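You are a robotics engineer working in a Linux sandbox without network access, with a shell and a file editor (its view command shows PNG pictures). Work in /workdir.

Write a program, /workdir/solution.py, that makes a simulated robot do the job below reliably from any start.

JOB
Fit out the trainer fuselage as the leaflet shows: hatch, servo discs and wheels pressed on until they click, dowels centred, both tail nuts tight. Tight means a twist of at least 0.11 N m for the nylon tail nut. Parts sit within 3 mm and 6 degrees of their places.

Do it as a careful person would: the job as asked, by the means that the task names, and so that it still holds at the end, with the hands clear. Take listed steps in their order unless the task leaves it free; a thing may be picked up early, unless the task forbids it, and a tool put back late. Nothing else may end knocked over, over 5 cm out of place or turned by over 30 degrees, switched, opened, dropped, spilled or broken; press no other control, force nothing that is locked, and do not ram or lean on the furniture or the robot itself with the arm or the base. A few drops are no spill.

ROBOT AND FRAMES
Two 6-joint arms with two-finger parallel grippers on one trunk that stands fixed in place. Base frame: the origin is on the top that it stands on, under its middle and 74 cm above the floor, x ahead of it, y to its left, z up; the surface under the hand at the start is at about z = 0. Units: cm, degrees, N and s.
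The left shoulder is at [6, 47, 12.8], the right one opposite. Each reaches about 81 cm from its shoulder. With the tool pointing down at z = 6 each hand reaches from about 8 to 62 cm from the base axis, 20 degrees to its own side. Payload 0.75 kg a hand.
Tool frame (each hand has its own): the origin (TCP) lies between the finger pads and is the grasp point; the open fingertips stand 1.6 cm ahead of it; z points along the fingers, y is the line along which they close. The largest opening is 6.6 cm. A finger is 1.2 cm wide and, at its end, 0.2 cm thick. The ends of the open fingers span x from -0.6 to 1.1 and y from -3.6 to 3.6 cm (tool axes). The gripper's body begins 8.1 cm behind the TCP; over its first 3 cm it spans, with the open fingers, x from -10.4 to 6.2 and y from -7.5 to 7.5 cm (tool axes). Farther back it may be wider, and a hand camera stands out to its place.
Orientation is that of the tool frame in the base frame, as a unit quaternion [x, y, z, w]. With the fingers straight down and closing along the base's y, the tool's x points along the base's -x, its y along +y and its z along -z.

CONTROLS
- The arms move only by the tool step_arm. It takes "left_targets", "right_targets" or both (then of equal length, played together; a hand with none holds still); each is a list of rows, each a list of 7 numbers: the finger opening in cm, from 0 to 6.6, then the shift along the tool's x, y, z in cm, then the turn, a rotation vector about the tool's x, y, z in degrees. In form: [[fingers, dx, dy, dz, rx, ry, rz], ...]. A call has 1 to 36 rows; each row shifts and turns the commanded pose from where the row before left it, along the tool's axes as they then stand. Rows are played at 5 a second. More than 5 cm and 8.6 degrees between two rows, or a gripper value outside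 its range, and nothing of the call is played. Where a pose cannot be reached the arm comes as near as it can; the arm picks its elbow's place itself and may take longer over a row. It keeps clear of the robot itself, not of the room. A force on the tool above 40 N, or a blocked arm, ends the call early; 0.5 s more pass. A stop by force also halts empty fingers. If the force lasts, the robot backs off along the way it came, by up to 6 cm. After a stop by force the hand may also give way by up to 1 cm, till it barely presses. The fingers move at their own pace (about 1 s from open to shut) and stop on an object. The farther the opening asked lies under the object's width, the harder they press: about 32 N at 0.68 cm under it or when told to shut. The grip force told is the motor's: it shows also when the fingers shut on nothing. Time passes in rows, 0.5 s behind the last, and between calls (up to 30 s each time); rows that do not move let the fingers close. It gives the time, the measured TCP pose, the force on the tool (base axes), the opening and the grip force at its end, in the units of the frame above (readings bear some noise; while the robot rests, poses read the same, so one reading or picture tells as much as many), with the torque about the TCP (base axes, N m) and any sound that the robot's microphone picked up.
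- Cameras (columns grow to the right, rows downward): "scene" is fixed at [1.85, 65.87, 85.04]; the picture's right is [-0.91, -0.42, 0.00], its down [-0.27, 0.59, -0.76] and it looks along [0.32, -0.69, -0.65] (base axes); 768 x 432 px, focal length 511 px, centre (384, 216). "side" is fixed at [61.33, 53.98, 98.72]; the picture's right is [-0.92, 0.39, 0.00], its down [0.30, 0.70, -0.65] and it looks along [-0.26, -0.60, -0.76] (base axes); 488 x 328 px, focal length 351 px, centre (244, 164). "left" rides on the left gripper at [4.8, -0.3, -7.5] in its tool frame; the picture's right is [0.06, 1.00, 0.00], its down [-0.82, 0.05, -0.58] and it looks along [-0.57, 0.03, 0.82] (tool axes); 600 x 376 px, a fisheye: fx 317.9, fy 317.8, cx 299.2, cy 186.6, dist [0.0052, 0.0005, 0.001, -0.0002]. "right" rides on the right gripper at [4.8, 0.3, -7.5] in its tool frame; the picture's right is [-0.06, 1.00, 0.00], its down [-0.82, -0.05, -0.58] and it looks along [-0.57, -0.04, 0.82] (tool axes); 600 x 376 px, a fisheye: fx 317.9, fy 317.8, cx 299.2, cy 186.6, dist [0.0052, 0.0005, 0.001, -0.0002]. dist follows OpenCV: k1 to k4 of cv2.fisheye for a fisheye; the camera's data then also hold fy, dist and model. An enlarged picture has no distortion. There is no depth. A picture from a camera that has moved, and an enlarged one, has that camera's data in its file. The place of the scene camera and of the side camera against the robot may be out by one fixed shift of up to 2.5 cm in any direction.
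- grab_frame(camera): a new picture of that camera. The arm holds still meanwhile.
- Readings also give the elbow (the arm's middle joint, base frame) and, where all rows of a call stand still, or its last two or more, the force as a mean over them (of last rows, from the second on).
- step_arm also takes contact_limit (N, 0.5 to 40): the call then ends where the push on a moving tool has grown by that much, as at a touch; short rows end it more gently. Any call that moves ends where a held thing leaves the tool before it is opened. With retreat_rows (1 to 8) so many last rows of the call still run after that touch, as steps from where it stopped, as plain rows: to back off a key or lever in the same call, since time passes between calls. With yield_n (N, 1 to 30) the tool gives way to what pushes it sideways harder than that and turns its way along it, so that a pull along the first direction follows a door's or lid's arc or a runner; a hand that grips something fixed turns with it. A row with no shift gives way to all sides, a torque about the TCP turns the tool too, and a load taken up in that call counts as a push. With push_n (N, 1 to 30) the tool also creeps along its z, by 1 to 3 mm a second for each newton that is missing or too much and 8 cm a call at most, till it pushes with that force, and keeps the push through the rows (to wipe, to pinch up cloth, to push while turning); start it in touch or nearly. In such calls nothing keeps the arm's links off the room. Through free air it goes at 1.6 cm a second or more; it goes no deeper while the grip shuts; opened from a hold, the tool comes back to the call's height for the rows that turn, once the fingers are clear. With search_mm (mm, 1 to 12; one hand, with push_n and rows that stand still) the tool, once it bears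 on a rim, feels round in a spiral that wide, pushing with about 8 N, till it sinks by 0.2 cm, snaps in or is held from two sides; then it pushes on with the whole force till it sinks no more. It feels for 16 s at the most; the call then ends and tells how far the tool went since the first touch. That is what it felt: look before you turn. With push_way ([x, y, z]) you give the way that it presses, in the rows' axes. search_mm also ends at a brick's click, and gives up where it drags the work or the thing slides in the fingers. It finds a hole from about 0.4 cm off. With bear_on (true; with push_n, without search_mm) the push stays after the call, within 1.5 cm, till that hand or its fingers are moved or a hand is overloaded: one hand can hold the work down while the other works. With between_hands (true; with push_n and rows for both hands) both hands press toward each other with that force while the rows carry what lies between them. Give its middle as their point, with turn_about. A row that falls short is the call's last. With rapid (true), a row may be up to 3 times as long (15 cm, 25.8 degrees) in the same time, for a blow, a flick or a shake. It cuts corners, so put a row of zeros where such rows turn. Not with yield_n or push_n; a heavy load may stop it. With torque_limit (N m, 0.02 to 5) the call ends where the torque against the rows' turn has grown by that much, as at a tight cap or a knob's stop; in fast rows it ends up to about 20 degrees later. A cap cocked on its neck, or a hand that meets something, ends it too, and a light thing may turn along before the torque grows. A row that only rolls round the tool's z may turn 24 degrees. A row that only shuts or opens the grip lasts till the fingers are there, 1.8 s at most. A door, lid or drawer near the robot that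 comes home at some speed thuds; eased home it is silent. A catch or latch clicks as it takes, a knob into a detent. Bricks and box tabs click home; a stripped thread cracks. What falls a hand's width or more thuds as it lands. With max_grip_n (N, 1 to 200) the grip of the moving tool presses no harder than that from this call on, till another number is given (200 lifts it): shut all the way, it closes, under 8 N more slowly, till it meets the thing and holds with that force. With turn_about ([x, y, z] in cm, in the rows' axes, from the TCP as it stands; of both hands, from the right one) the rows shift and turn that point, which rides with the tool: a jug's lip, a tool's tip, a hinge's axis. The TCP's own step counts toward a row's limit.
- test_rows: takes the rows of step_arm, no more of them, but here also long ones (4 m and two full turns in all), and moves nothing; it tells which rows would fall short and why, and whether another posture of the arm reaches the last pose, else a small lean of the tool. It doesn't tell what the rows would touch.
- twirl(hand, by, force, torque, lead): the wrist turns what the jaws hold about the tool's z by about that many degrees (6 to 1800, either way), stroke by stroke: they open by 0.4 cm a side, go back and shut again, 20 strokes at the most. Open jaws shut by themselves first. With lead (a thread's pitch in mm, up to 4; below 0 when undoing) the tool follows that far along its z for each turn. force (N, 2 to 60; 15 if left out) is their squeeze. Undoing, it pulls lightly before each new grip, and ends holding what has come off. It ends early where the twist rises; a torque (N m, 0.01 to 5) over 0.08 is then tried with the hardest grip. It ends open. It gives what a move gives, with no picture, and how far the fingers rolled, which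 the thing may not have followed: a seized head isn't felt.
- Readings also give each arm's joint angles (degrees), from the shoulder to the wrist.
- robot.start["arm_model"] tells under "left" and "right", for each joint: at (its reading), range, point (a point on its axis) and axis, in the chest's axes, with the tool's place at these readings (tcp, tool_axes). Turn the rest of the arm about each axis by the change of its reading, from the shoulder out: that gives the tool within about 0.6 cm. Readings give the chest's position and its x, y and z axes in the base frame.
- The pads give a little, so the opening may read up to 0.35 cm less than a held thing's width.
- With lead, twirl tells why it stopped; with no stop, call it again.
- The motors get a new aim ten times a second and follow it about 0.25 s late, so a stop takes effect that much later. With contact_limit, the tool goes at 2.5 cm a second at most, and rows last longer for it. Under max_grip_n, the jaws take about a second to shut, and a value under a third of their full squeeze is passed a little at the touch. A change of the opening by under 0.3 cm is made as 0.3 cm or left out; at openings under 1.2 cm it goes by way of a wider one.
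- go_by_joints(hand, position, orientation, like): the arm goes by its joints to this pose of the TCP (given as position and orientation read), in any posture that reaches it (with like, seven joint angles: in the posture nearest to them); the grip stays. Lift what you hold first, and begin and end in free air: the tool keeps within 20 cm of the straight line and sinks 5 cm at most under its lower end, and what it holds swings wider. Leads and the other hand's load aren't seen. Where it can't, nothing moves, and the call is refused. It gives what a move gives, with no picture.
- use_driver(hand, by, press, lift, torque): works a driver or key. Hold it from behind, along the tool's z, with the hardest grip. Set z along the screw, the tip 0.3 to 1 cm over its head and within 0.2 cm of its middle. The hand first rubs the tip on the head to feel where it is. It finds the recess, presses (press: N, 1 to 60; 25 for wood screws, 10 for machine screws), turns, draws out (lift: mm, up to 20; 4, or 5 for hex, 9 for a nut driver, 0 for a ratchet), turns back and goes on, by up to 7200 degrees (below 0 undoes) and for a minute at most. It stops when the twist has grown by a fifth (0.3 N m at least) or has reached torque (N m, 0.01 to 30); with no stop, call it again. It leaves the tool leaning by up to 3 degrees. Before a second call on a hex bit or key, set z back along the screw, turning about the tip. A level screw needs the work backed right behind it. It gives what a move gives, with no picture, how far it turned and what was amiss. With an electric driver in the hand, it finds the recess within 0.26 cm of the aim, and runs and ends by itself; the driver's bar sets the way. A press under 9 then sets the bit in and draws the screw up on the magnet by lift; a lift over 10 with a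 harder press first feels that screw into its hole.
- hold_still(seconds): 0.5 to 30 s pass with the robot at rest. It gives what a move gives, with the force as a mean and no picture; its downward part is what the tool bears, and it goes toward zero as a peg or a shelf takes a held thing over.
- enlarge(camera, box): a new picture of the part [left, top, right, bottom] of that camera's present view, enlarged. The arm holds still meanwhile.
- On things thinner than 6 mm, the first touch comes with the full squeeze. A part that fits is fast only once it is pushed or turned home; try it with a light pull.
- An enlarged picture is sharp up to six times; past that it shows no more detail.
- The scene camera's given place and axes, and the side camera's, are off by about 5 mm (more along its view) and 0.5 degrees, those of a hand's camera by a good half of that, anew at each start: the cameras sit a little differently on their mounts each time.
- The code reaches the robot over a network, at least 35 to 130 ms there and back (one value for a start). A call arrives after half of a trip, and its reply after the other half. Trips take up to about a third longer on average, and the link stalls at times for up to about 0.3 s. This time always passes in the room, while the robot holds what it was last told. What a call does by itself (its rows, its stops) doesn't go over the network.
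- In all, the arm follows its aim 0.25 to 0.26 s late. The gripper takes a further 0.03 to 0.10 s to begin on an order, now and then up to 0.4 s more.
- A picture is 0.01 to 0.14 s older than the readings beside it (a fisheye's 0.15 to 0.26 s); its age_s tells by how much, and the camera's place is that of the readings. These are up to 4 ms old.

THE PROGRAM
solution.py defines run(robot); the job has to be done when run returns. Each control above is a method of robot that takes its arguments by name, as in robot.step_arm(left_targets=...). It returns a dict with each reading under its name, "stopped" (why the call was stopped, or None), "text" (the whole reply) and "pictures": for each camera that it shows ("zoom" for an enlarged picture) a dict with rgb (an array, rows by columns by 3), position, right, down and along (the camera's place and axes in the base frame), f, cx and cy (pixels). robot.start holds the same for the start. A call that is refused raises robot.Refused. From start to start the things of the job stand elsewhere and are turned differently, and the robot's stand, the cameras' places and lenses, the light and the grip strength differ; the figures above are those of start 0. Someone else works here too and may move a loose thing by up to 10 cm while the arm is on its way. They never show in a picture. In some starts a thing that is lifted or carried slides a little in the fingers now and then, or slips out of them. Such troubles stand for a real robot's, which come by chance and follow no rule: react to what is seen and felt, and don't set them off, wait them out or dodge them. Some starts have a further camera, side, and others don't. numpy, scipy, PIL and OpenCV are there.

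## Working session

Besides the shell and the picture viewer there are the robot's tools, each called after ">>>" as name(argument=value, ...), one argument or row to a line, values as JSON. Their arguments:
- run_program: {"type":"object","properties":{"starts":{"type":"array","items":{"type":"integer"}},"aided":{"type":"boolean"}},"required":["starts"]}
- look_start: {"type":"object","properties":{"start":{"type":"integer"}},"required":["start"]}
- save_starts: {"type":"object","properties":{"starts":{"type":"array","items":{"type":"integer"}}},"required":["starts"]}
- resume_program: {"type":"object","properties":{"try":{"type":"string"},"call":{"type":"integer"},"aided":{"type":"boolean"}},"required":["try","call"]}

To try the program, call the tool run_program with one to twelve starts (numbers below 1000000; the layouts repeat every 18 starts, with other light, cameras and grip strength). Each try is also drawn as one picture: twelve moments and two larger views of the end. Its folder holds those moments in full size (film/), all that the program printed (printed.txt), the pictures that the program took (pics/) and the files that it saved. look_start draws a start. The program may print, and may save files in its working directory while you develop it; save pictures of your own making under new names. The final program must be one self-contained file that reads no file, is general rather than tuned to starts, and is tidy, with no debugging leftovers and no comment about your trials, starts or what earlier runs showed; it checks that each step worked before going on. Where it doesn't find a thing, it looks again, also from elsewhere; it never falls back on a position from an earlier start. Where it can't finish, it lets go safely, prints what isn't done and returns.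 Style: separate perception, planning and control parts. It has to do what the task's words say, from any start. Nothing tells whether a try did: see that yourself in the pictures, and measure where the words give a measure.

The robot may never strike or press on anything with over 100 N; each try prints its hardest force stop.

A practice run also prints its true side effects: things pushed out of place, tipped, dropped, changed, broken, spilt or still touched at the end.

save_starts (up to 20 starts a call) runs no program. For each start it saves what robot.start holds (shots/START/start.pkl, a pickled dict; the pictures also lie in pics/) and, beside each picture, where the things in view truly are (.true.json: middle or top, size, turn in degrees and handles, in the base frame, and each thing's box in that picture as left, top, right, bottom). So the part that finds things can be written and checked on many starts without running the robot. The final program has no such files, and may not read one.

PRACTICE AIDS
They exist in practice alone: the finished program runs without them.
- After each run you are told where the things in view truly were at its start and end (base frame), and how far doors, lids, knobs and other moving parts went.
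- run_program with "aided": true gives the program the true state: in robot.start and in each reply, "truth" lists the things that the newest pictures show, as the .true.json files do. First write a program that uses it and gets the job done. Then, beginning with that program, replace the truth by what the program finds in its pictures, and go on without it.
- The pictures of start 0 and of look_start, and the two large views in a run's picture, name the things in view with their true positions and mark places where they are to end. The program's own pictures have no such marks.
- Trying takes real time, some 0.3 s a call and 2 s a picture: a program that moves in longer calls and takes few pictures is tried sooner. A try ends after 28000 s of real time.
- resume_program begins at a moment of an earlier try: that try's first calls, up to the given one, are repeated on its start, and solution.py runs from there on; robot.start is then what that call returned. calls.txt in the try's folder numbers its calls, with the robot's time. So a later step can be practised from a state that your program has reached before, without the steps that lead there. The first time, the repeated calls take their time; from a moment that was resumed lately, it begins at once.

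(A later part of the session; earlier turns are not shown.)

```bash
cd /workdir && cat src/65_insert.py src/60_hand.py
```

```text
# ======================================================================================================
# CONTROL: putting a part in
# ======================================================================================================
class Insertion:
    """Brings the load of a hand home. Distances are reckoned back from the part's place, against the seat's way."""
    NUDGE = 4

    def __init__(self, job, hand, plan):
        self.job, self.hand, self.plan, self.seat, self.way = job, hand, plan, plan.seat, plan.seat.way
        self.offset, self.clear, hand.sounds = np.eye(4), plan.seat.clear, ""

    def tool(self, before):
        return self.offset @ self.seat.before(before) @ self.plan.seated @ inverse(self.hand.hold)

    @property
    def point(self):
        return self.hand.hold[:3, 3]

    @property
    def short(self):
        return -self.hand.miss(self.tool(0), self.point) @ self.way

    def wiggle(self, goal, point, force):
        self.hand.wiggle(goal, point, self.way, force, self.NUDGE)

    def take_bearings(self, measure_hold=True):
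        self.job.check_hold(self.hand, measure_hold).fix_on_fuselage(self.job.scene.solids(self.hand.load))
        if self.hand.unseen > 2 and self.seat in SEATS:
            raise Trouble("it is not in the hand as it was")

    def carry_out(self):
        hand, seat = self.hand, self.seat
        if not seat.holds(hand.tool @ hand.hold):
            self.come_near()
            self.enter(seat.gate)
        if seat.second and self.short > seat.second.before - 0.6:
            self.thread(seat.second)
        if seat.depth > 0.6:
            self.advance(seat.short)
        for _ in range(4):
            if seat.second and 0.06 < abs(self.short) < 1:
                hand.creep(self.tool(-0.5 * self.short), np.sign(self.short) * self.way, 0)
        print(seat.name, "short", self.short, hand.sounds)  # DBG
        for _ in range(2):
            if seat.clicks and not hand.clicked() and self.short < 0.75:
                self.press(self.point)
        if seat.clicks and not hand.clicked() and self.short > 0.45:
            raise Trouble("it sticks")
        hand.release()
        hand.set_fingers(self.plan.grip.loose)
        self.leave()

    def come_near(self):
        self.job.move(self.hand, self.tool(self.clear))
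        self.take_bearings()

    def leave(self):
        self.job.back_off(self.hand, approach_distance(self.seat.kind, self.plan.grip))

    def draw_out(self):
        self.hand.trace([self.seat.before(self.clear - self.short) @ self.hand.tool])

    def enter(self, gate):
        """Finds the way through a gate, aiming a little differently each time that it fails."""
        hand, seat, aims = self.hand, self.seat, Aims(self.seat, gate)
        points = apply(inverse(self.plan.seated) @ seat.pose, gate.points)
        misses = lambda: hand.miss(self.tool(gate.before), apply(hand.hold, points))
        creep = lambda *step: hand.creep_along(lambda back: self.tool(gate.before + back), *step, run_up=self.clear - gate.before)
        for attempt in range(8):
            self.offset = aims.best()
            for _ in range(3):
                for before, trust in ((1.6, 0), (1.1, 1), (0.65, 0.7)):
                    creep(before, trust)
                self.take_bearings()
                creep(0.25)
                if np.linalg.norm(np.cross(misses().mean(0), self.way)) < 0.8 * gate.capture:
                    break
            self.offset = globals().get("MISAIM", lambda s, a: np.eye(4))(seat, attempt) @ self.offset  # DBG
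            creep(-0.15)
            tried, tip = hand.tool @ hand.hold @ inverse(seat.before(gate.before) @ self.plan.seated), apply(hand.hold, points.mean(0))
            print(seat.name, "try", attempt, "miss", misses().mean(0))  # DBG
            if gate.before < 0.6:
                if not seat.clicks or self.snap_on(tip, 0.4 + 0.04 * attempt):
                    return
            else:
                creep(-0.55)
                for last in (False, True):
                    if min(misses() @ self.way) > 0.3:
                        self.take_bearings()
                    if min(misses() @ self.way) > 0.3:
                        return
                    if not last:
                        self.wiggle(self.tool(self.short), tip, 5)
                        creep(-0.7)
                        print("wiggled", misses().mean(0))  # DBG
            aims.rule_out(tried)
        raise Trouble("it does not go in")

    def snap_on(self, tip, most):
        """Feels a shallow part into its seat, and presses it only if it has sunk to less than `most` short."""
        hand, entered = self.hand, self.seat.depth - 0.15
        self.wiggle(self.tool(entered), tip, 4)
        print("light", hand.miss(self.tool(0), tip), hand.sounds)  # DBG
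        if self.short > entered + 0.05:
            hand.rub(self.tool(self.short - 0.05), tip, self.way, 3, 0.26)
            self.wiggle(self.tool(entered), tip, 4)
            print("rubbed", hand.miss(self.tool(0), tip), hand.sounds)  # DBG
        if self.short < most:
            self.press(tip)
        if self.short < -0.3 and not hand.clicked():
            raise Trouble("it found nothing to hold it")
        return hand.clicked()

    def press(self, point):
        """Pushes harder and harder till a click is heard, and lets up again."""
        short = self.short
        for share in (0.45, 0.72, 1):
            try:
                if not self.hand.clicked():
                    short = min(short, self.short + 0.1)
                    self.wiggle(self.tool(short), point, share * self.seat.clicks)
                    print("press", share, self.hand.miss(self.tool(0), point), self.hand.reply[self.hand.side + "_force"], self.hand.sounds)  # DBG
            except Stopped:
                print("press stopped", share, self.hand.reply["stopped"], self.hand.miss(self.tool(0), point), self.hand.sounds)  # DBG
                break
        self.hand.push(self.tool(short), point, np.outer([4, 0, 0], self.way))

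    def advance(self, end):
        """Goes on in short strokes for as long as the load follows; tells whether it got to the end."""
        for _ in range(8):
            now = self.short
            if now < end + 0.15:
                break
            goal = max(now - 1.5, end - 0.05)
            self.hand.stroke(self.tool(now), self.tool(goal))
            if self.short > goal + 0.3:
                self.wiggle(self.tool(self.short), self.point, 5)
                print("stuck", now, goal, self.short)  # DBG
            if self.short > now - 0.1:
                break
        return self.short < end + 0.3

    def thread(self, gate):
        """Finds the second hole for a rod that is through the first. The rod tips in the fingers as the hand rises and
        sinks, so its end is rubbed up and down the far wall."""
        hand, aims = self.hand, Aims(self.seat, gate)
        if not self.advance(gate.before + 0.9):
            raise Trouble("it sticks in the first hole")
        for attempt in range(6):
            self.offset = aims.best()
            hand.stroke(hand.tool, self.tool(gate.before + 1.2))
            self.take_bearings(measure_hold=False)
            hand.stroke(hand.tool, self.tool(gate.before - 0.65), 0.3)
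            wall = self.short
            print("thread", attempt, hand.miss(self.tool(gate.before), self.point))  # DBG
            for rise in np.interp(np.arange(1, 25), (0, 6, 18, 24), (0, -0.42, 0.42, 0)) if wall > gate.before - 0.4 else ():
                hand.step(shift(z=rise) @ self.tool(wall - 0.5))
                print("  scan", round(rise, 2), hand.miss(self.tool(gate.before), self.point), hand.reply[hand.side + "_force"])  # DBG
                if self.short < wall - 0.28:
                    break
            if self.short < max(wall - 0.28, gate.before - 0.4):
                self.offset = shift(z=hand.miss(self.tool(self.short), self.point)[2]) @ self.offset
                if self.advance(gate.before - 1.1):
                    return
            aims.rule_out(self.offset)
        raise Trouble("it does not find the second hole")


class Mounting(Insertion):
    """Slides a wheel onto its axle. The wheel can swivel between the fingers, so the hand turns about the mouth of
    its hub, as it goes, to wherever there is room."""
    NUDGE = 0

    def __init__(self, job, hand, plan):
        super().__init__(job, hand, plan)
        self.room, self.leans = job.planner.room(hand.load), {}
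        self.lay_course()

    @property
    def mouth(self):
        return apply(self.hand.hold @ inverse(self.plan.seated) @ self.seat.pose, self.seat.gate.points[0])

    def poise(self, tool, like, spread=2):
        return self.job.planner.poise(self.room, self.hand.side, tool, self.mouth, self.hand.opening + 0.15, like, spread)

    def lay_course(self):
        """Finds the turn of the hand at some places along the axle's line, and the best of them to come down at."""
        tool, merits, self.course_hold = self.plan.put() @ spin("y", 6), {}, self.hand.hold
        for before in (0, 0.5, 1, 1.6, 2.5, 3.8, 5.2):
            tool = self.poise(super().tool(before), tool, 2 if before else 6)
            margin = self.job.planner.margin(self.room, self.hand.side, tool, self.hand.opening + 0.15)
            footing = self.room.gap(moved_balls(self.seat.before(before) @ self.seat.pose, SKINS[WHEEL]), 0.1)
            self.leans[before] = turn_vector(inverse(self.plan.put()) @ tool)
            merits[before] = min(margin, 0.4) + footing - 0.02 * abs(before - 3.6)
            print("lean", before, np.degrees(turn_vector(inverse(self.plan.put()) @ tool)), margin, footing)  # DBG
        self.clear = max((2.5, 3.8, 5.2), key=merits.get)

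    def take_bearings(self, measure_hold=True):
        super().take_bearings(measure_hold)
        if angle_between(self.hand.hold, self.course_hold) > 4 and self.short > self.seat.depth:
            self.lay_course()

    def tool(self, before):
        """At first the mouth is kept on the axle's line; once the axle squares the wheel up, its middle is."""
        leaning = [np.interp(before, list(self.leans), angles) for angles in np.transpose(list(self.leans.values()))]
        turn = self.plan.put()[:3, :3] @ turn_matrix(leaning)
        anchor = self.point + np.clip((before - self.seat.depth + 1) / 0.7, 0, 1) * (self.mouth - self.point)
        return pose(apply(super().tool(before), anchor) - turn @ anchor, turn)

    def upward(self, tool):
        """Poses that lead from this one up into the open."""
        poses = [tool]
        for _ in range(3):
            poses.append(self.poise(shift(z=1.2) @ poses[-1], poses[-1], 1))
        return poses

    def come_near(self):
        self.job.move(self.hand, self.upward(self.tool(self.clear))[-1])
        self.take_bearings()
        self.hand.trace(self.upward(self.tool(self.clear))[::-1])
        print("down", self.hand.miss(self.tool(self.clear), self.mouth), self.hand.reply[self.hand.side + "_force"])  # DBG

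    def leave(self):
        self.hand.trace(self.upward(self.hand.tool))

    def draw_out(self):
        self.hand.trace([self.tool(before) for before in self.leans if self.short < before < self.clear] + self.upward(self.tool(self.clear)))


# ======================================================================================================
# CONTROL: one arm. Its soft joints sag, and trail their aims by an amount that depends on the way they last went.
# ======================================================================================================
def signs(values):
    return np.where(values > 0, 1, -1)


class Hand:
    SOFTNESS = np.array([0.68, 0.26, 0.24, 1.1, 0.45, 2.8])  # degrees for a newton metre

    def __init__(self, robot, calibration, side):
        self.robot, self.calibration, self.side, self.arm = robot, calibration, side, calibration.arms[side]
        self.ways, self.bias, self.fingers = np.zeros(6), np.zeros(6), MAX_OPENING
        self.load, self.hold, self.span, self.unseen = None, None, 0.0, 0
        self.sounds, self.command, self.aim = "", None, None
        self.read(robot.start)

    def read(self, reply):
        self.reply, self.joints = reply, self.arm.solve(read_pose(reply, self.side))
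        self.opening = reply[self.side + "_gripper_width"]
        self.sounds += str(reply.get("heard") or "")
        if self.load and self.opening < self.span - min(0.8, 0.6 * self.span):
            self.release()
            raise Trouble("it slipped out of the fingers")
        if reply.get("stopped"):
            raise Stopped(reply["stopped"])

    def grasp(self, thing, grip):
        self.set_fingers(0)
        if abs(self.opening - grip.width + 0.15) > 0.4 or self.opening < 0.15:
            raise Trouble("the fingers missed it")
        self.load, self.hold, self.span, self.unseen = thing, grip.squared(inverse(self.tool) @ thing.pose), self.opening, 0

    def release(self):
        self.load.pose, self.load = self.tool @ self.hold, None

    @property
    def tool(self):
        return self.calibration.tool(self.side, self.joints)

    def balls(self, opening=None):
        fingers = hand_balls(self.opening if opening is None else opening)
        return np.vstack([fingers, moved_balls(self.hold, SKINS[self.load.kind])]) if self.load else fingers

    def lag(self, joints, ways):
        upper, fore, hand = np.sin(np.radians([joints[1] + self.arm.bend, joints[1] + joints[2], joints[1] + joints[2] + joints[4]]))
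        sag = np.array([0, 0.8 * upper + 0.65 * fore + 0.15 * hand, 0.52 * fore + 0.35 * hand, 0, 0.2 * hand, 0])
        return sag + self.bias - ways * np.array([0.34, 0.17 + 0.47 * abs(sag[1]), 0.45, 0.15, 0.15, 0.2])

    def order(self, control, command, **arguments):
        """Makes a call that leaves the robot with this commanded pose, unless it ends early."""
        try:
            reply = control(**arguments)
        except self.robot.Refused:
            raise OutOfReach
        short = "out of reach" in reply["text"]
        self.command = None if short or reply.get("stopped") else command
        self.read(reply)
        if short:
            raise OutOfReach

    def commanded(self):
        """The pose last commanded; after a move that ended early, the arm is told afresh to stay where it is."""
        if self.command is None:
            with contextlib.suppress(Stopped, OutOfReach):
                self.send(self.joints)
        return read_pose(self.reply, self.side) if self.command is None else self.command

    def send(self, joints):
        """Has the joints go straight to these readings, which is the most exact way to make a short move."""
        self.aim, goal = joints, self.arm.tool(joints - self.lag(joints, self.ways))
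        self.order(self.robot.go_by_joints, goal, hand=self.side, position=goal[:3, 3].tolist(),
                   orientation=Rotation.from_matrix(goal[:3, :3]).as_quat().tolist(), like=self.reply[self.side + "_joint angles"])

    def play(self, poses, **options):
        """Sends poses (as the robot reads them) in rows."""
        stops = [self.commanded()]
        for start, goal in zip(stops + poses, poses):
            count = int(max(np.linalg.norm(goal[:3, 3] - start[:3, 3]) / 4.8, angle_between(start, goal) / 8.3)) + 1
            stops += [blend(start, goal, n / count) for n in range(1, count + 1)]
        for first in range(0, len(stops) - 1, 36):
            some = stops[first:first + 37]
            steps = [inverse(start) @ goal for start, goal in zip(some, some[1:])]
            rows = [[float(v) for v in (self.fingers, *step[:3, 3], *np.degrees(turn_vector(step)))] for step in steps]
            self.order(self.robot.step_arm, some[-1], **{self.side + "_targets": rows}, **options)

    def turn_to(self, before, after):
        self.ways = np.where(np.abs(after - before) > 0.02, signs(after - before), self.ways)

    def follow(self, path, opening=None, **options):
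        """Has the joints themselves follow a path of readings and come to rest; the fingers may be set first."""
        here = self.commanded()
        poses, self.fingers = ([], self.fingers) if opening is None else ([here], opening)
        for before, after in zip(path, path[1:]):
            self.turn_to(before, after)
            poses.append(self.arm.tool(after - self.lag(after, self.ways)))
        self.aim = path[-1]
        self.play(poses + poses[-1:], **options)

    def travel(self, corners):
        """Goes by way of corners in joint space, slowly near both ends."""
        marks = np.r_[0, np.cumsum([self.arm.sweep(*pair) for pair in zip(corners, corners[1:])])]
        stops = [0.0]
        while stops[-1] < marks[-1]:
            stops.append(stops[-1] + min(3.6, 1.2 + 0.5 * stops[-1], 0.7 + 0.35 * (marks[-1] - stops[-1])))
        stops = np.array(stops) * marks[-1] / max(stops[-1], 1e-9)
        self.follow(np.array([np.interp(stops, marks, joint) for joint in np.transpose(corners)]).T)

    def line(self, start, goal, step):
        count = int(max(np.linalg.norm(goal[:3, 3] - start[:3, 3]), angle_between(start, goal) / 4) / step) + 1
        path = self.calibration.joints(self.side, np.array([blend(start, goal, n / count) for n in range(count + 1)]))
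        if np.isnan(path).any():
            raise OutOfReach
        return path

    def trace(self, poses, step=0.6):
        """Moves the tool through free air, in straight lines from pose to pose."""
        self.follow(np.vstack([self.line(start, goal, step)[bool(n):] for n, (start, goal) in enumerate(zip([self.tool, *poses], poses))]))

    def stroke(self, start, goal, step=0.4, **options):
        """Goes on from where the tool has homed in, perhaps into touch."""
        self.follow(self.line(start, goal, step), **options)

    def step(self, goal):
        """Goes on to a pose close to the one last aimed at."""
        joints = self.calibration.joints(self.side, goal)
        if np.isnan(joints).any():
            raise OutOfReach
        self.turn_to(self.aim, joints)
        self.send(joints)

    def miss(self, goal, point):
        return apply(self.tool, point) - apply(goal, point)

    def creep(self, goal, way, before, trust=0.5):
        self.creep_along(lambda back: pose(-back * way) @ goal, before, trust)

    def creep_along(self, course, before, trust=0.5, run_up=1.6):
        """One step of an approach on which each joint keeps turning one way; `course` gives the poses by their distance
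        from the goal. `trust` is how much of the step's error is put down to the joints' lag; with none, the joints
        take up their places for the approach."""
        back = min(before, 0.25 + (before - 0.25) * (run_up - 0.25) / 1.35) if before > 0.25 else before
        onward, end, *backs = self.calibration.joints(self.side, np.array([course(d) for d in (-0.2, 0, back, back / 2)]))
        near = next((joints for joints in backs if self.arm.slack(joints) > -4), end)
        ways, start = signs(onward - end), self.joints
        aim = near if before < 0.3 else end - ways * np.maximum(ways * (end - near), 0.4 * back)
        if np.isnan(aim + onward).any():
            raise OutOfReach
        self.ways = ways if trust or before < 0.3 else signs(aim - start)
        self.send(aim)
        if before > 0:
            told = (self.ways * (self.joints - start) > 0.08) | (self.ways * (aim - self.joints) > 0)
            self.bias = np.clip(self.bias + (trust or 0.7) * told * (self.joints - aim), -1.5, 1.5)

    def push(self, goals, point, forces):
        """Aims so far beyond poses that the tool, held there at one of its points, pushes with these forces in turn."""
        path, poses = self.calibration.joints(self.side, np.broadcast_to(goals, (len(forces), 4, 4))), []
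        if np.isnan(path).any():
            raise OutOfReach
        for before, joints, force in zip([path[0], *path], path, forces @ self.calibration.fuselage[:3, :3].T):
            self.turn_to(before, joints)
            torque = np.r_[force, np.cross(apply(self.arm.tool(joints), point), force)] @ np.degrees(self.arm.twists(joints)) / 100
            poses.append(self.arm.tool(joints - self.lag(joints, self.ways) + self.SOFTNESS * torque))
        self.play(poses)

    def wiggle(self, goal, point, way, force, nudge):
        """Pushes along `way` while nudging the tool round and round, so that friction does not keep it from giving way."""
        nudges = circling(way, nudge * np.array([0, 0.5, 1, 1, 1, 1, 1, 0.75, 0.4, 0, 0]), 72)
        here, onward = self.calibration.joints(self.side, np.array([goal, pose(0.2 * way) @ goal]))
        self.ways = np.nan_to_num(np.tanh((onward - here) / 0.1))
        self.push(goal, point, np.outer(np.minimum(1, 0.4 + 0.2 * np.arange(11)), force * way) + nudges)

    def rub(self, goal, point, way, force, reach):
        """Slides the tool round in a widening spiral, and back to its middle, while it pushes along `way`."""
        moves = circling(way, reach * np.r_[0, np.linspace(0.25, 1, 31), 0.6, 0.3, 0, 0], 30)
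        self.push(np.array([pose(move) @ goal for move in moves]), point, np.outer(np.ones(len(moves)), force * way))

    def set_fingers(self, opening, **options):
        self.fingers = float(np.clip(opening, 0, MAX_OPENING))
        self.play([self.commanded()], **options)

    def picture(self, box):
        reply = self.robot.enlarge(camera=self.side, box=box)
        self.sounds += str(reply.get("heard") or "")
        return reply["pictures"]["zoom"]

    def clicked(self):
        return "snap" in self.sounds or "click" in self.sounds
```

```bash
cd /workdir && cat src/70_job.py
```

```text
# ======================================================================================================
# THE JOB
# ======================================================================================================
WIDE, CLOSE = [95, 0, 505, 10], [100, 0, 500, 200]
FUSELAGE_VIEWS = [("right", (-25, 2, 10)), ("right", (-50, 0, 10)), ("left", (-6, 2, 10))]
TABLE_VIEWS = [(14, -9), (15, 12), (14, 27), (-6, 22), (-26, 22), (-46, 21), (-65, 14), (-66, -2)]
APPROACH = ((1.5, 0), (0.8, 1), (0.2, 0.7))
NUT_TORQUE = 0.16


class Job:
    def __init__(self, robot):
        self.robot, self.calibration, self.scene = robot, Calibration(robot.start), Scene()
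        self.planner = Planner(self.calibration, self.scene)
        self.hands = {side: Hand(robot, self.calibration, side) for side in SIDES}

    # ---- moving and looking
    def go(self, hand, joints, opening=None):
        hand.fingers = hand.fingers if opening is None else opening
        balls = hand.balls() if opening is None else np.vstack([hand.balls(), hand.balls(opening)])
        hand.travel(self.planner.route(hand.side, hand.joints, joints, balls, hand.load))

    def park(self, hand):
        if np.abs(hand.joints - PARKED[hand.side]).max() > 5:
            self.go(hand, PARKED[hand.side])

    def move(self, hand, tool, opening=None):
        """Takes a tool to a pose, after sending the other arm home."""
        self.park(next(other for other in self.hands.values() if other is not hand))
        joints = self.calibration.joints(hand.side, tool)
        if np.isnan(joints).any():
            raise OutOfReach
        self.go(hand, joints, opening)

    def look(self, hand, box):
        return Sight(self.calibration, hand.side, hand.picture(box), hand.opening)

    def look_at(self, point, sides=SIDES, distance=38):
        side, tool = self.planner.view(np.array(point, float), distance, sides)
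        self.move(self.hands[side], tool, MAX_OPENING)
        return self.look(self.hands[side], WIDE)

    # ---- finding things
    def find_fuselage(self):
        """Roughly from the fixed camera, then closely from each hand, which also shows where the hands truly are."""
        picture, known = Picture(self.robot.start["pictures"]["scene"]), False
        colouring = Colouring(picture, inverse(self.calibration.fuselage) @ picture.camera)
        self.calibration.move_fuselage(notice_fuselage(colouring, (24, 15, 20)))
        for side, point in FUSELAGE_VIEWS:
            for ahead, distance in ((0, 34), (5, 40), (-5, 40)):
                sight = self.look_at(np.add(point, (ahead, 0, 0)), [side], distance)
                sight.fix_on_fingers()
                if not known:
                    self.calibration.move_fuselage(notice_fuselage(sight.colouring(), (9 + 2 * abs(ahead), 6 + abs(ahead), 4), sight.hand()))
                if sight.fix_on_fuselage():
                    known = True
                    break
            else:
                raise Trouble("the fuselage was not found")

    def views(self, places, sides=lambda x: SIDES):
        """Pictures of those of these places on the table that a hand's camera can get over."""
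        for x, y in places:
            with contextlib.suppress(Trouble):
                sight = self.look_at((x, y, 0), sides(x))
                sight.fix_on_fuselage(self.scene.solids())
                yield sight

    def survey(self):
        self.find_fuselage()
        sights = list(self.views(TABLE_VIEWS, lambda x: ["left" if x > -15 else "right"]))
        self.scene.adopt([thing for sight in sights for thing in sight.candidates(KIT, as_laid_out=True)])

    def update_from(self, sight):
        """Forgets the loose things that a picture should show and doesn't, and takes in the missing ones that it shows."""
        for thing in list(self.scene.loose):
            if sight.shows(thing) and sight.measure(thing, thing.leeway(0.2, 2), self.scene.solids(thing)).quality < 0.5:
                self.scene.loose.remove(thing)
        self.scene.adopt(sight.candidates([kind for kind in KIT if self.scene.missing(kind)]))

    def search(self, kind, last):
        """Looks for a missing thing: first where it was last, then farther and farther from there."""
        for sight in self.views([last, *sorted(TABLE_VIEWS, key=lambda view: np.linalg.norm(view - last))]):
            self.update_from(sight)
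            if not self.scene.missing(kind):
                return

    def locate(self, hand, thing, leeway=0.4):
        """Measures from close by where a thing lies."""
        seen = self.look(hand, CLOSE).measure(thing, thing.leeway(leeway, 4), self.scene.solids(thing))
        if seen.quality < 0.52:
            raise Trouble("it is not where it was")
        thing.pose = seen.pose

    def examine(self, sight, plan):
        """Measures how a part sits in its seat."""
        thing, seat = plan.thing, plan.seat
        leeway = doubt(0.2, 2.5, pose(thing.centre))
        if seat.second:
            thing.pose = seat.before(seat.shortfall(thing.pose)[0]) @ plan.seated
            leeway = doubt(0.03 + 0.35 * np.abs(seat.way), 0.4, pose(thing.centre))
        sight.fix_on_fuselage(self.scene.solids())
        seen = sight.measure(thing, leeway, self.scene.solids(thing))
        print(seat.name, "seen", seen.quality, "short, aside", *seat.shortfall(seen.pose), "angle", angle_between(seen.pose, plan.seated))  # DBG
        if seen.quality < (0.38 if seat.second else 0.45):
            raise Trouble("it is not where it was put")
        thing.pose = seen.pose

    # ---- picking up
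    def take(self, hand, plan):
        thing, grip = plan.thing, plan.grip
        back = approach_distance(thing.kind, grip)
        self.move(hand, plan.pick(back), grip.open)
        thing.pose = plan.lying
        if plan.seat.holds(plan.lying):
            self.examine(self.look(hand, CLOSE), plan)
        else:
            self.locate(hand, thing)
        plan.lying = thing.pose
        way = plan.pick()[:3, 2]
        for before, trust in APPROACH:
            hand.creep(plan.pick(back - 2.2), way, before, trust)
        if back > 4:
            hand.stroke(plan.pick(back - 2), plan.pick(1.2), 0.7)
        hand.creep(plan.pick(0.6), way, 0.05, 0.6)
        hand.creep(plan.pick(), way, 0)
        hand.grasp(thing, grip)
        print(thing.kind.name, "grip miss", hand.miss(plan.pick(), (0.3, 0, 1.6)), "width", hand.opening - grip.width, "tilt", 180 - lean(hand.tool), hand.side, hand.reply[hand.side + "_finger_force"])  # DBG

    def check_hold(self, hand, measure=True):
        """Takes a picture and measures in it how the load sits in the fingers."""
        sight = self.look(hand, CLOSE)
        if measure:
            held = sight.find_held(hand.load.kind, hand.hold, self.scene.solids(hand.load))
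            print("held", held.quality, np.r_[(d := pose_twist(inverse(PADS) @ held.pose @ inverse(hand.hold) @ PADS))[:3], np.degrees(d[3:])])  # DBG
            hand.hold = held.pose if held.quality > 0.45 else hand.hold
            hand.unseen = hand.unseen + 1 if held.quality < 0.33 else 0
        sight.carried = placed(hand.load.kind.solids, hand.hold)
        return sight

    def make_room(self, thing, seat):
        """Swings the tailplane a step round on its stand, towards where the hand has room to grip it."""
        hand = self.hands["right"]
        self.move(hand, shift(z=3) @ self.planner.nudge(thing, seat)[0], 3)
        self.locate(hand, thing)
        start, goal, due = self.planner.nudge(thing, seat)
        self.move(hand, shift(z=3) @ start, 0)
        for before, trust in (*APPROACH, (0, 0.5)):
            hand.creep(start, -UP, before, trust)
        print("nudging", thing.pose[:3, 3], heading(thing.pose), start[:3, 3], start[:3, 2], hand.miss(start, (0.3, 0, 1.6)))  # DBG
        hand.stroke(start, goal, 0.3)
        hand.stroke(goal, blend(goal, start, 0.3))
        thing.pose = due
        hand.trace([shift(z=4) @ hand.tool], 1)
        hand.set_fingers(3)
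        self.locate(hand, thing, 0.7)
        print("dragged to", thing.pose[:3, 3], heading(thing.pose), "due", due[:3, 3], heading(due))  # DBG

    # ---- putting in
    def insertion(self, hand, plan):
        return (Mounting if plan.seat in AXLES else Insertion)(self, hand, plan)

    def back_off(self, hand, distance):
        hand.trace(self.planner.withdrawal(hand.side, hand.tool, hand.balls(), distance), 1)

    def let_go(self, hand):
        """Opens fingers that are shut or hold something, and draws them back."""
        if hand.load:
            hand.release()
        if hand.fingers == 0:
            with contextlib.suppress(Trouble):
                hand.set_fingers(hand.opening + 1.3)
                self.back_off(hand, 4)

    def inspect(self, hand, plan):
        """Whether the part that was just let go is seen to sit in its place; if it doesn't show, it is looked at from above."""
        seat = plan.seat
        for distance in (0, 22, 30):
            with contextlib.suppress(Trouble):
                self.examine(self.look_at(plan.thing.centre, SIDES, distance) if distance else self.look(hand, CLOSE), plan)
                short, aside = seat.shortfall(plan.thing.pose)
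                if seat.clicks:
                    return hand.clicked() and np.hypot(short, aside) < 0.6
                return aside < 0.3 and abs(short - seat.short) < (0.2 if seat.second else 0.3)
        raise Trouble("it is not where it was put")

    def put_back(self, hand, plan):
        """Draws the load out of its seat and lays it where it came from."""
        short, aside = plan.seat.shortfall(hand.tool @ hand.hold)
        if -1 < short < plan.seat.clear + 0.3 and aside < 1.5:
            with contextlib.suppress(Trouble):
                self.insertion(hand, plan).draw_out()
        spot = Seat.spot(plan.thing.kind, plan.lying)
        for _ in range(2):
            with contextlib.suppress(Trouble):
                if hand.load:
                    Insertion(self, hand, Plan(0, plan.side, plan.grip, plan.thing, plan.lying, spot, spot.pose)).carry_out()

    # ---- tightening
    def wind(self, hand, tools, entry):
        """Turns a nut stroke by stroke through these tool poses; tells whether it stopped the hand three times running."""
        self.move(hand, tools[entry] @ shift(z=-2.5), NUT_OPENING)
        self.look(hand, CLOSE).fix_on_fuselage(self.scene.solids())
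        for before, trust in (*APPROACH, (0, 0.5)):
            hand.creep(tools[entry], tools[entry][:3, 2], before, trust)
        marks, stops = np.linspace(0, len(tools) - 1, int(len(tools) / 1.5) + 2), 0
        path = np.array([np.interp(marks, np.arange(len(tools)), joint) for joint in self.calibration.joints(hand.side, tools).T]).T
        reached = lambda: np.linalg.norm(path - hand.joints, axis=1).argmin()
        print("swing", len(tools), entry, tools[0][:3, 2], tools[-1][:3, 2])  # DBG
        for stroke in range(800 // (len(tools) - 3)):
            hand.follow(path[max(reached(), 1)::-1], NUT_OPENING)
            if stroke and not stops:
                hand.bias = np.clip(hand.bias + 0.5 * (hand.joints - path[0]), -1.5, 1.5)
            miss = hand.miss(tools[0], (0.3, 0, 1.2)) @ tools[0][:3, :3]  # DBG
            try:
                hand.follow(path, 0, torque_limit=NUT_TORQUE)
                stops = 0
            except Stopped:
                stops += 1
            print("stroke", stroke, miss, reached(), "of", len(path), hand.opening, -hand.reply[hand.side + "_moment"][2], (hand.reply["stopped"] or "")[:60], hand.sounds)  # DBG
            if hand.opening < 1:
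                raise Trouble("the fingers missed it")
            if stops > 2:
                return True
        return False

    def is_down(self, hand, nut, seat):
        sight = self.look(hand, CLOSE)
        sight.fix_on_fuselage(self.scene.solids())
        seen = sight.measure(nut, doubt([0.02, 0.02, 0.3], 0.3, pose(nut.centre)), self.scene.solids(nut))
        print(seat.name, "strokes done, seen", seen.quality, seen.pose[:3, 3] - seat.pose[:3, 3])  # DBG
        return seen.quality > 0.4 and seat.shortfall(seen.pose)[0] < 0.4

    def tighten(self, nut, seat):
        """Winds a nut on till it is tight and seen to be down, with another stroke after each that fails."""
        for side, tools, entry in itertools.islice(self.planner.swings(nut, seat), 4):
            hand = self.hands[side]
            try:
                tight = self.wind(hand, tools, entry)
                hand.set_fingers(NUT_OPENING)
                self.back_off(hand, 3)
                if tight and self.is_down(hand, nut, seat):
                    return
            except Trouble as trouble:
                print(seat.name, "TROUBLE", trouble)  # DBG
                self.let_go(hand)
        raise Trouble("it did not come tight")

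    # ---- the steps
    def next_plan(self, seat):
        """The next move that brings a part nearer to this seat."""
        if self.scene.missing(seat.kind):
            self.search(seat.kind, seat.pose[:2, 3] + (0, 15))
        things = [thing for thing in self.scene.loose if thing.kind is seat.kind]
        if not things:
            raise Trouble("it was not found")
        covered = [thing for thing in self.planner.covered(seat) if thing.kind is NUT] if seat.kind is TAILPLANE else []
        plan = covered and self.planner.relay(covered[0], SEATS[15])
        return plan or self.planner.choose([thing for thing in things if seat.holds(thing.pose)] or things, seat)

    def carry_out(self, plan):
        hand = self.hands[plan.side]
        hand.sounds = ""
        self.take(hand, plan)
        if not plan.seat.holds(plan.lying):
            self.scene.traces.append(Thing(plan.thing.kind, plan.lying))
            hand.trace(self.planner.lift(hand.side, hand.tool, hand.balls(), plan.thing), 0.9)
            self.check_hold(hand)
        self.insertion(hand, plan).carry_out()
        return self.inspect(hand, plan)

    def find_again(self, thing):
        if thing in self.scene.loose:
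            self.scene.loose.remove(thing)
        self.search(thing.kind, thing.centre[:2])

    def recover(self, plan):
        """Frees the hand after a trouble, and finds the part again; tells whether it is in its place after all."""
        hand, thing = self.hands[plan.side], plan.thing
        self.planner.setbacks.append((plan.side, plan.put() if hand.load else plan.pick()))
        if hand.load and not plan.seat.holds(plan.lying) and not hand.clicked():
            self.put_back(hand, plan)
        self.let_go(hand)
        if plan.seat.holds(thing.pose):
            with contextlib.suppress(Trouble):
                return self.inspect(hand, plan)
        self.find_again(thing)
        return False

    def free_tailplane(self, seat):
        thing = next(thing for thing in self.scene.loose if thing.kind is TAILPLANE)
        try:
            self.make_room(thing, seat)
        except Trouble as trouble:
            print(seat.name, "TROUBLE", trouble)  # DBG
            self.let_go(self.hands["right"])
            self.find_again(thing)

    def fit_part(self, seat):
        """Fits a part in its seat, in a limited number of moves."""
        for _ in range(12):
            plan = self.next_plan(seat)
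            if plan is None and seat.kind is TAILPLANE:
                self.free_tailplane(seat)
                continue
            if plan is None:
                raise Trouble("no grip reaches both the part and its place")
            try:
                placed_well = self.carry_out(plan)
            except Trouble as trouble:
                print(seat.name, "TROUBLE", trouble, "at", plan.thing.centre, "from", apply(plan.lying, plan.thing.kind.centre))  # DBG
                placed_well = self.recover(plan)
            if placed_well and plan.seat is seat:
                plan.thing.pose = plan.seated
                self.scene.loose.remove(plan.thing)
                self.scene.fitted.append(plan.thing)
                return plan.thing
            if plan.seat is seat:  # DBG
                print(seat.name, "NOT SEATED")  # DBG
        raise Trouble("it would not go into its place")

    def do_step(self, seat):
        thing = self.fit_part(seat)
        if seat.kind is NUT:
            self.tighten(thing, seat)

    def clear_hands(self):
        for hand in self.hands.values():
            self.let_go(hand)
            with contextlib.suppress(Trouble):
                self.park(hand)


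def run(robot):
    job, left_to_do = Job(robot), list(SEATS)
    try:
        job.survey()
        for seat in SEATS:
            job.do_step(seat)
            left_to_do.remove(seat)
        print("Done: all parts are fitted and both tail nuts are tight.")
    except Trouble as trouble:
        print(f"Stopped at the {left_to_do[0].name}: {trouble}. Not done: {', '.join(seat.name for seat in left_to_do)}.")
    job.clear_hands()
```

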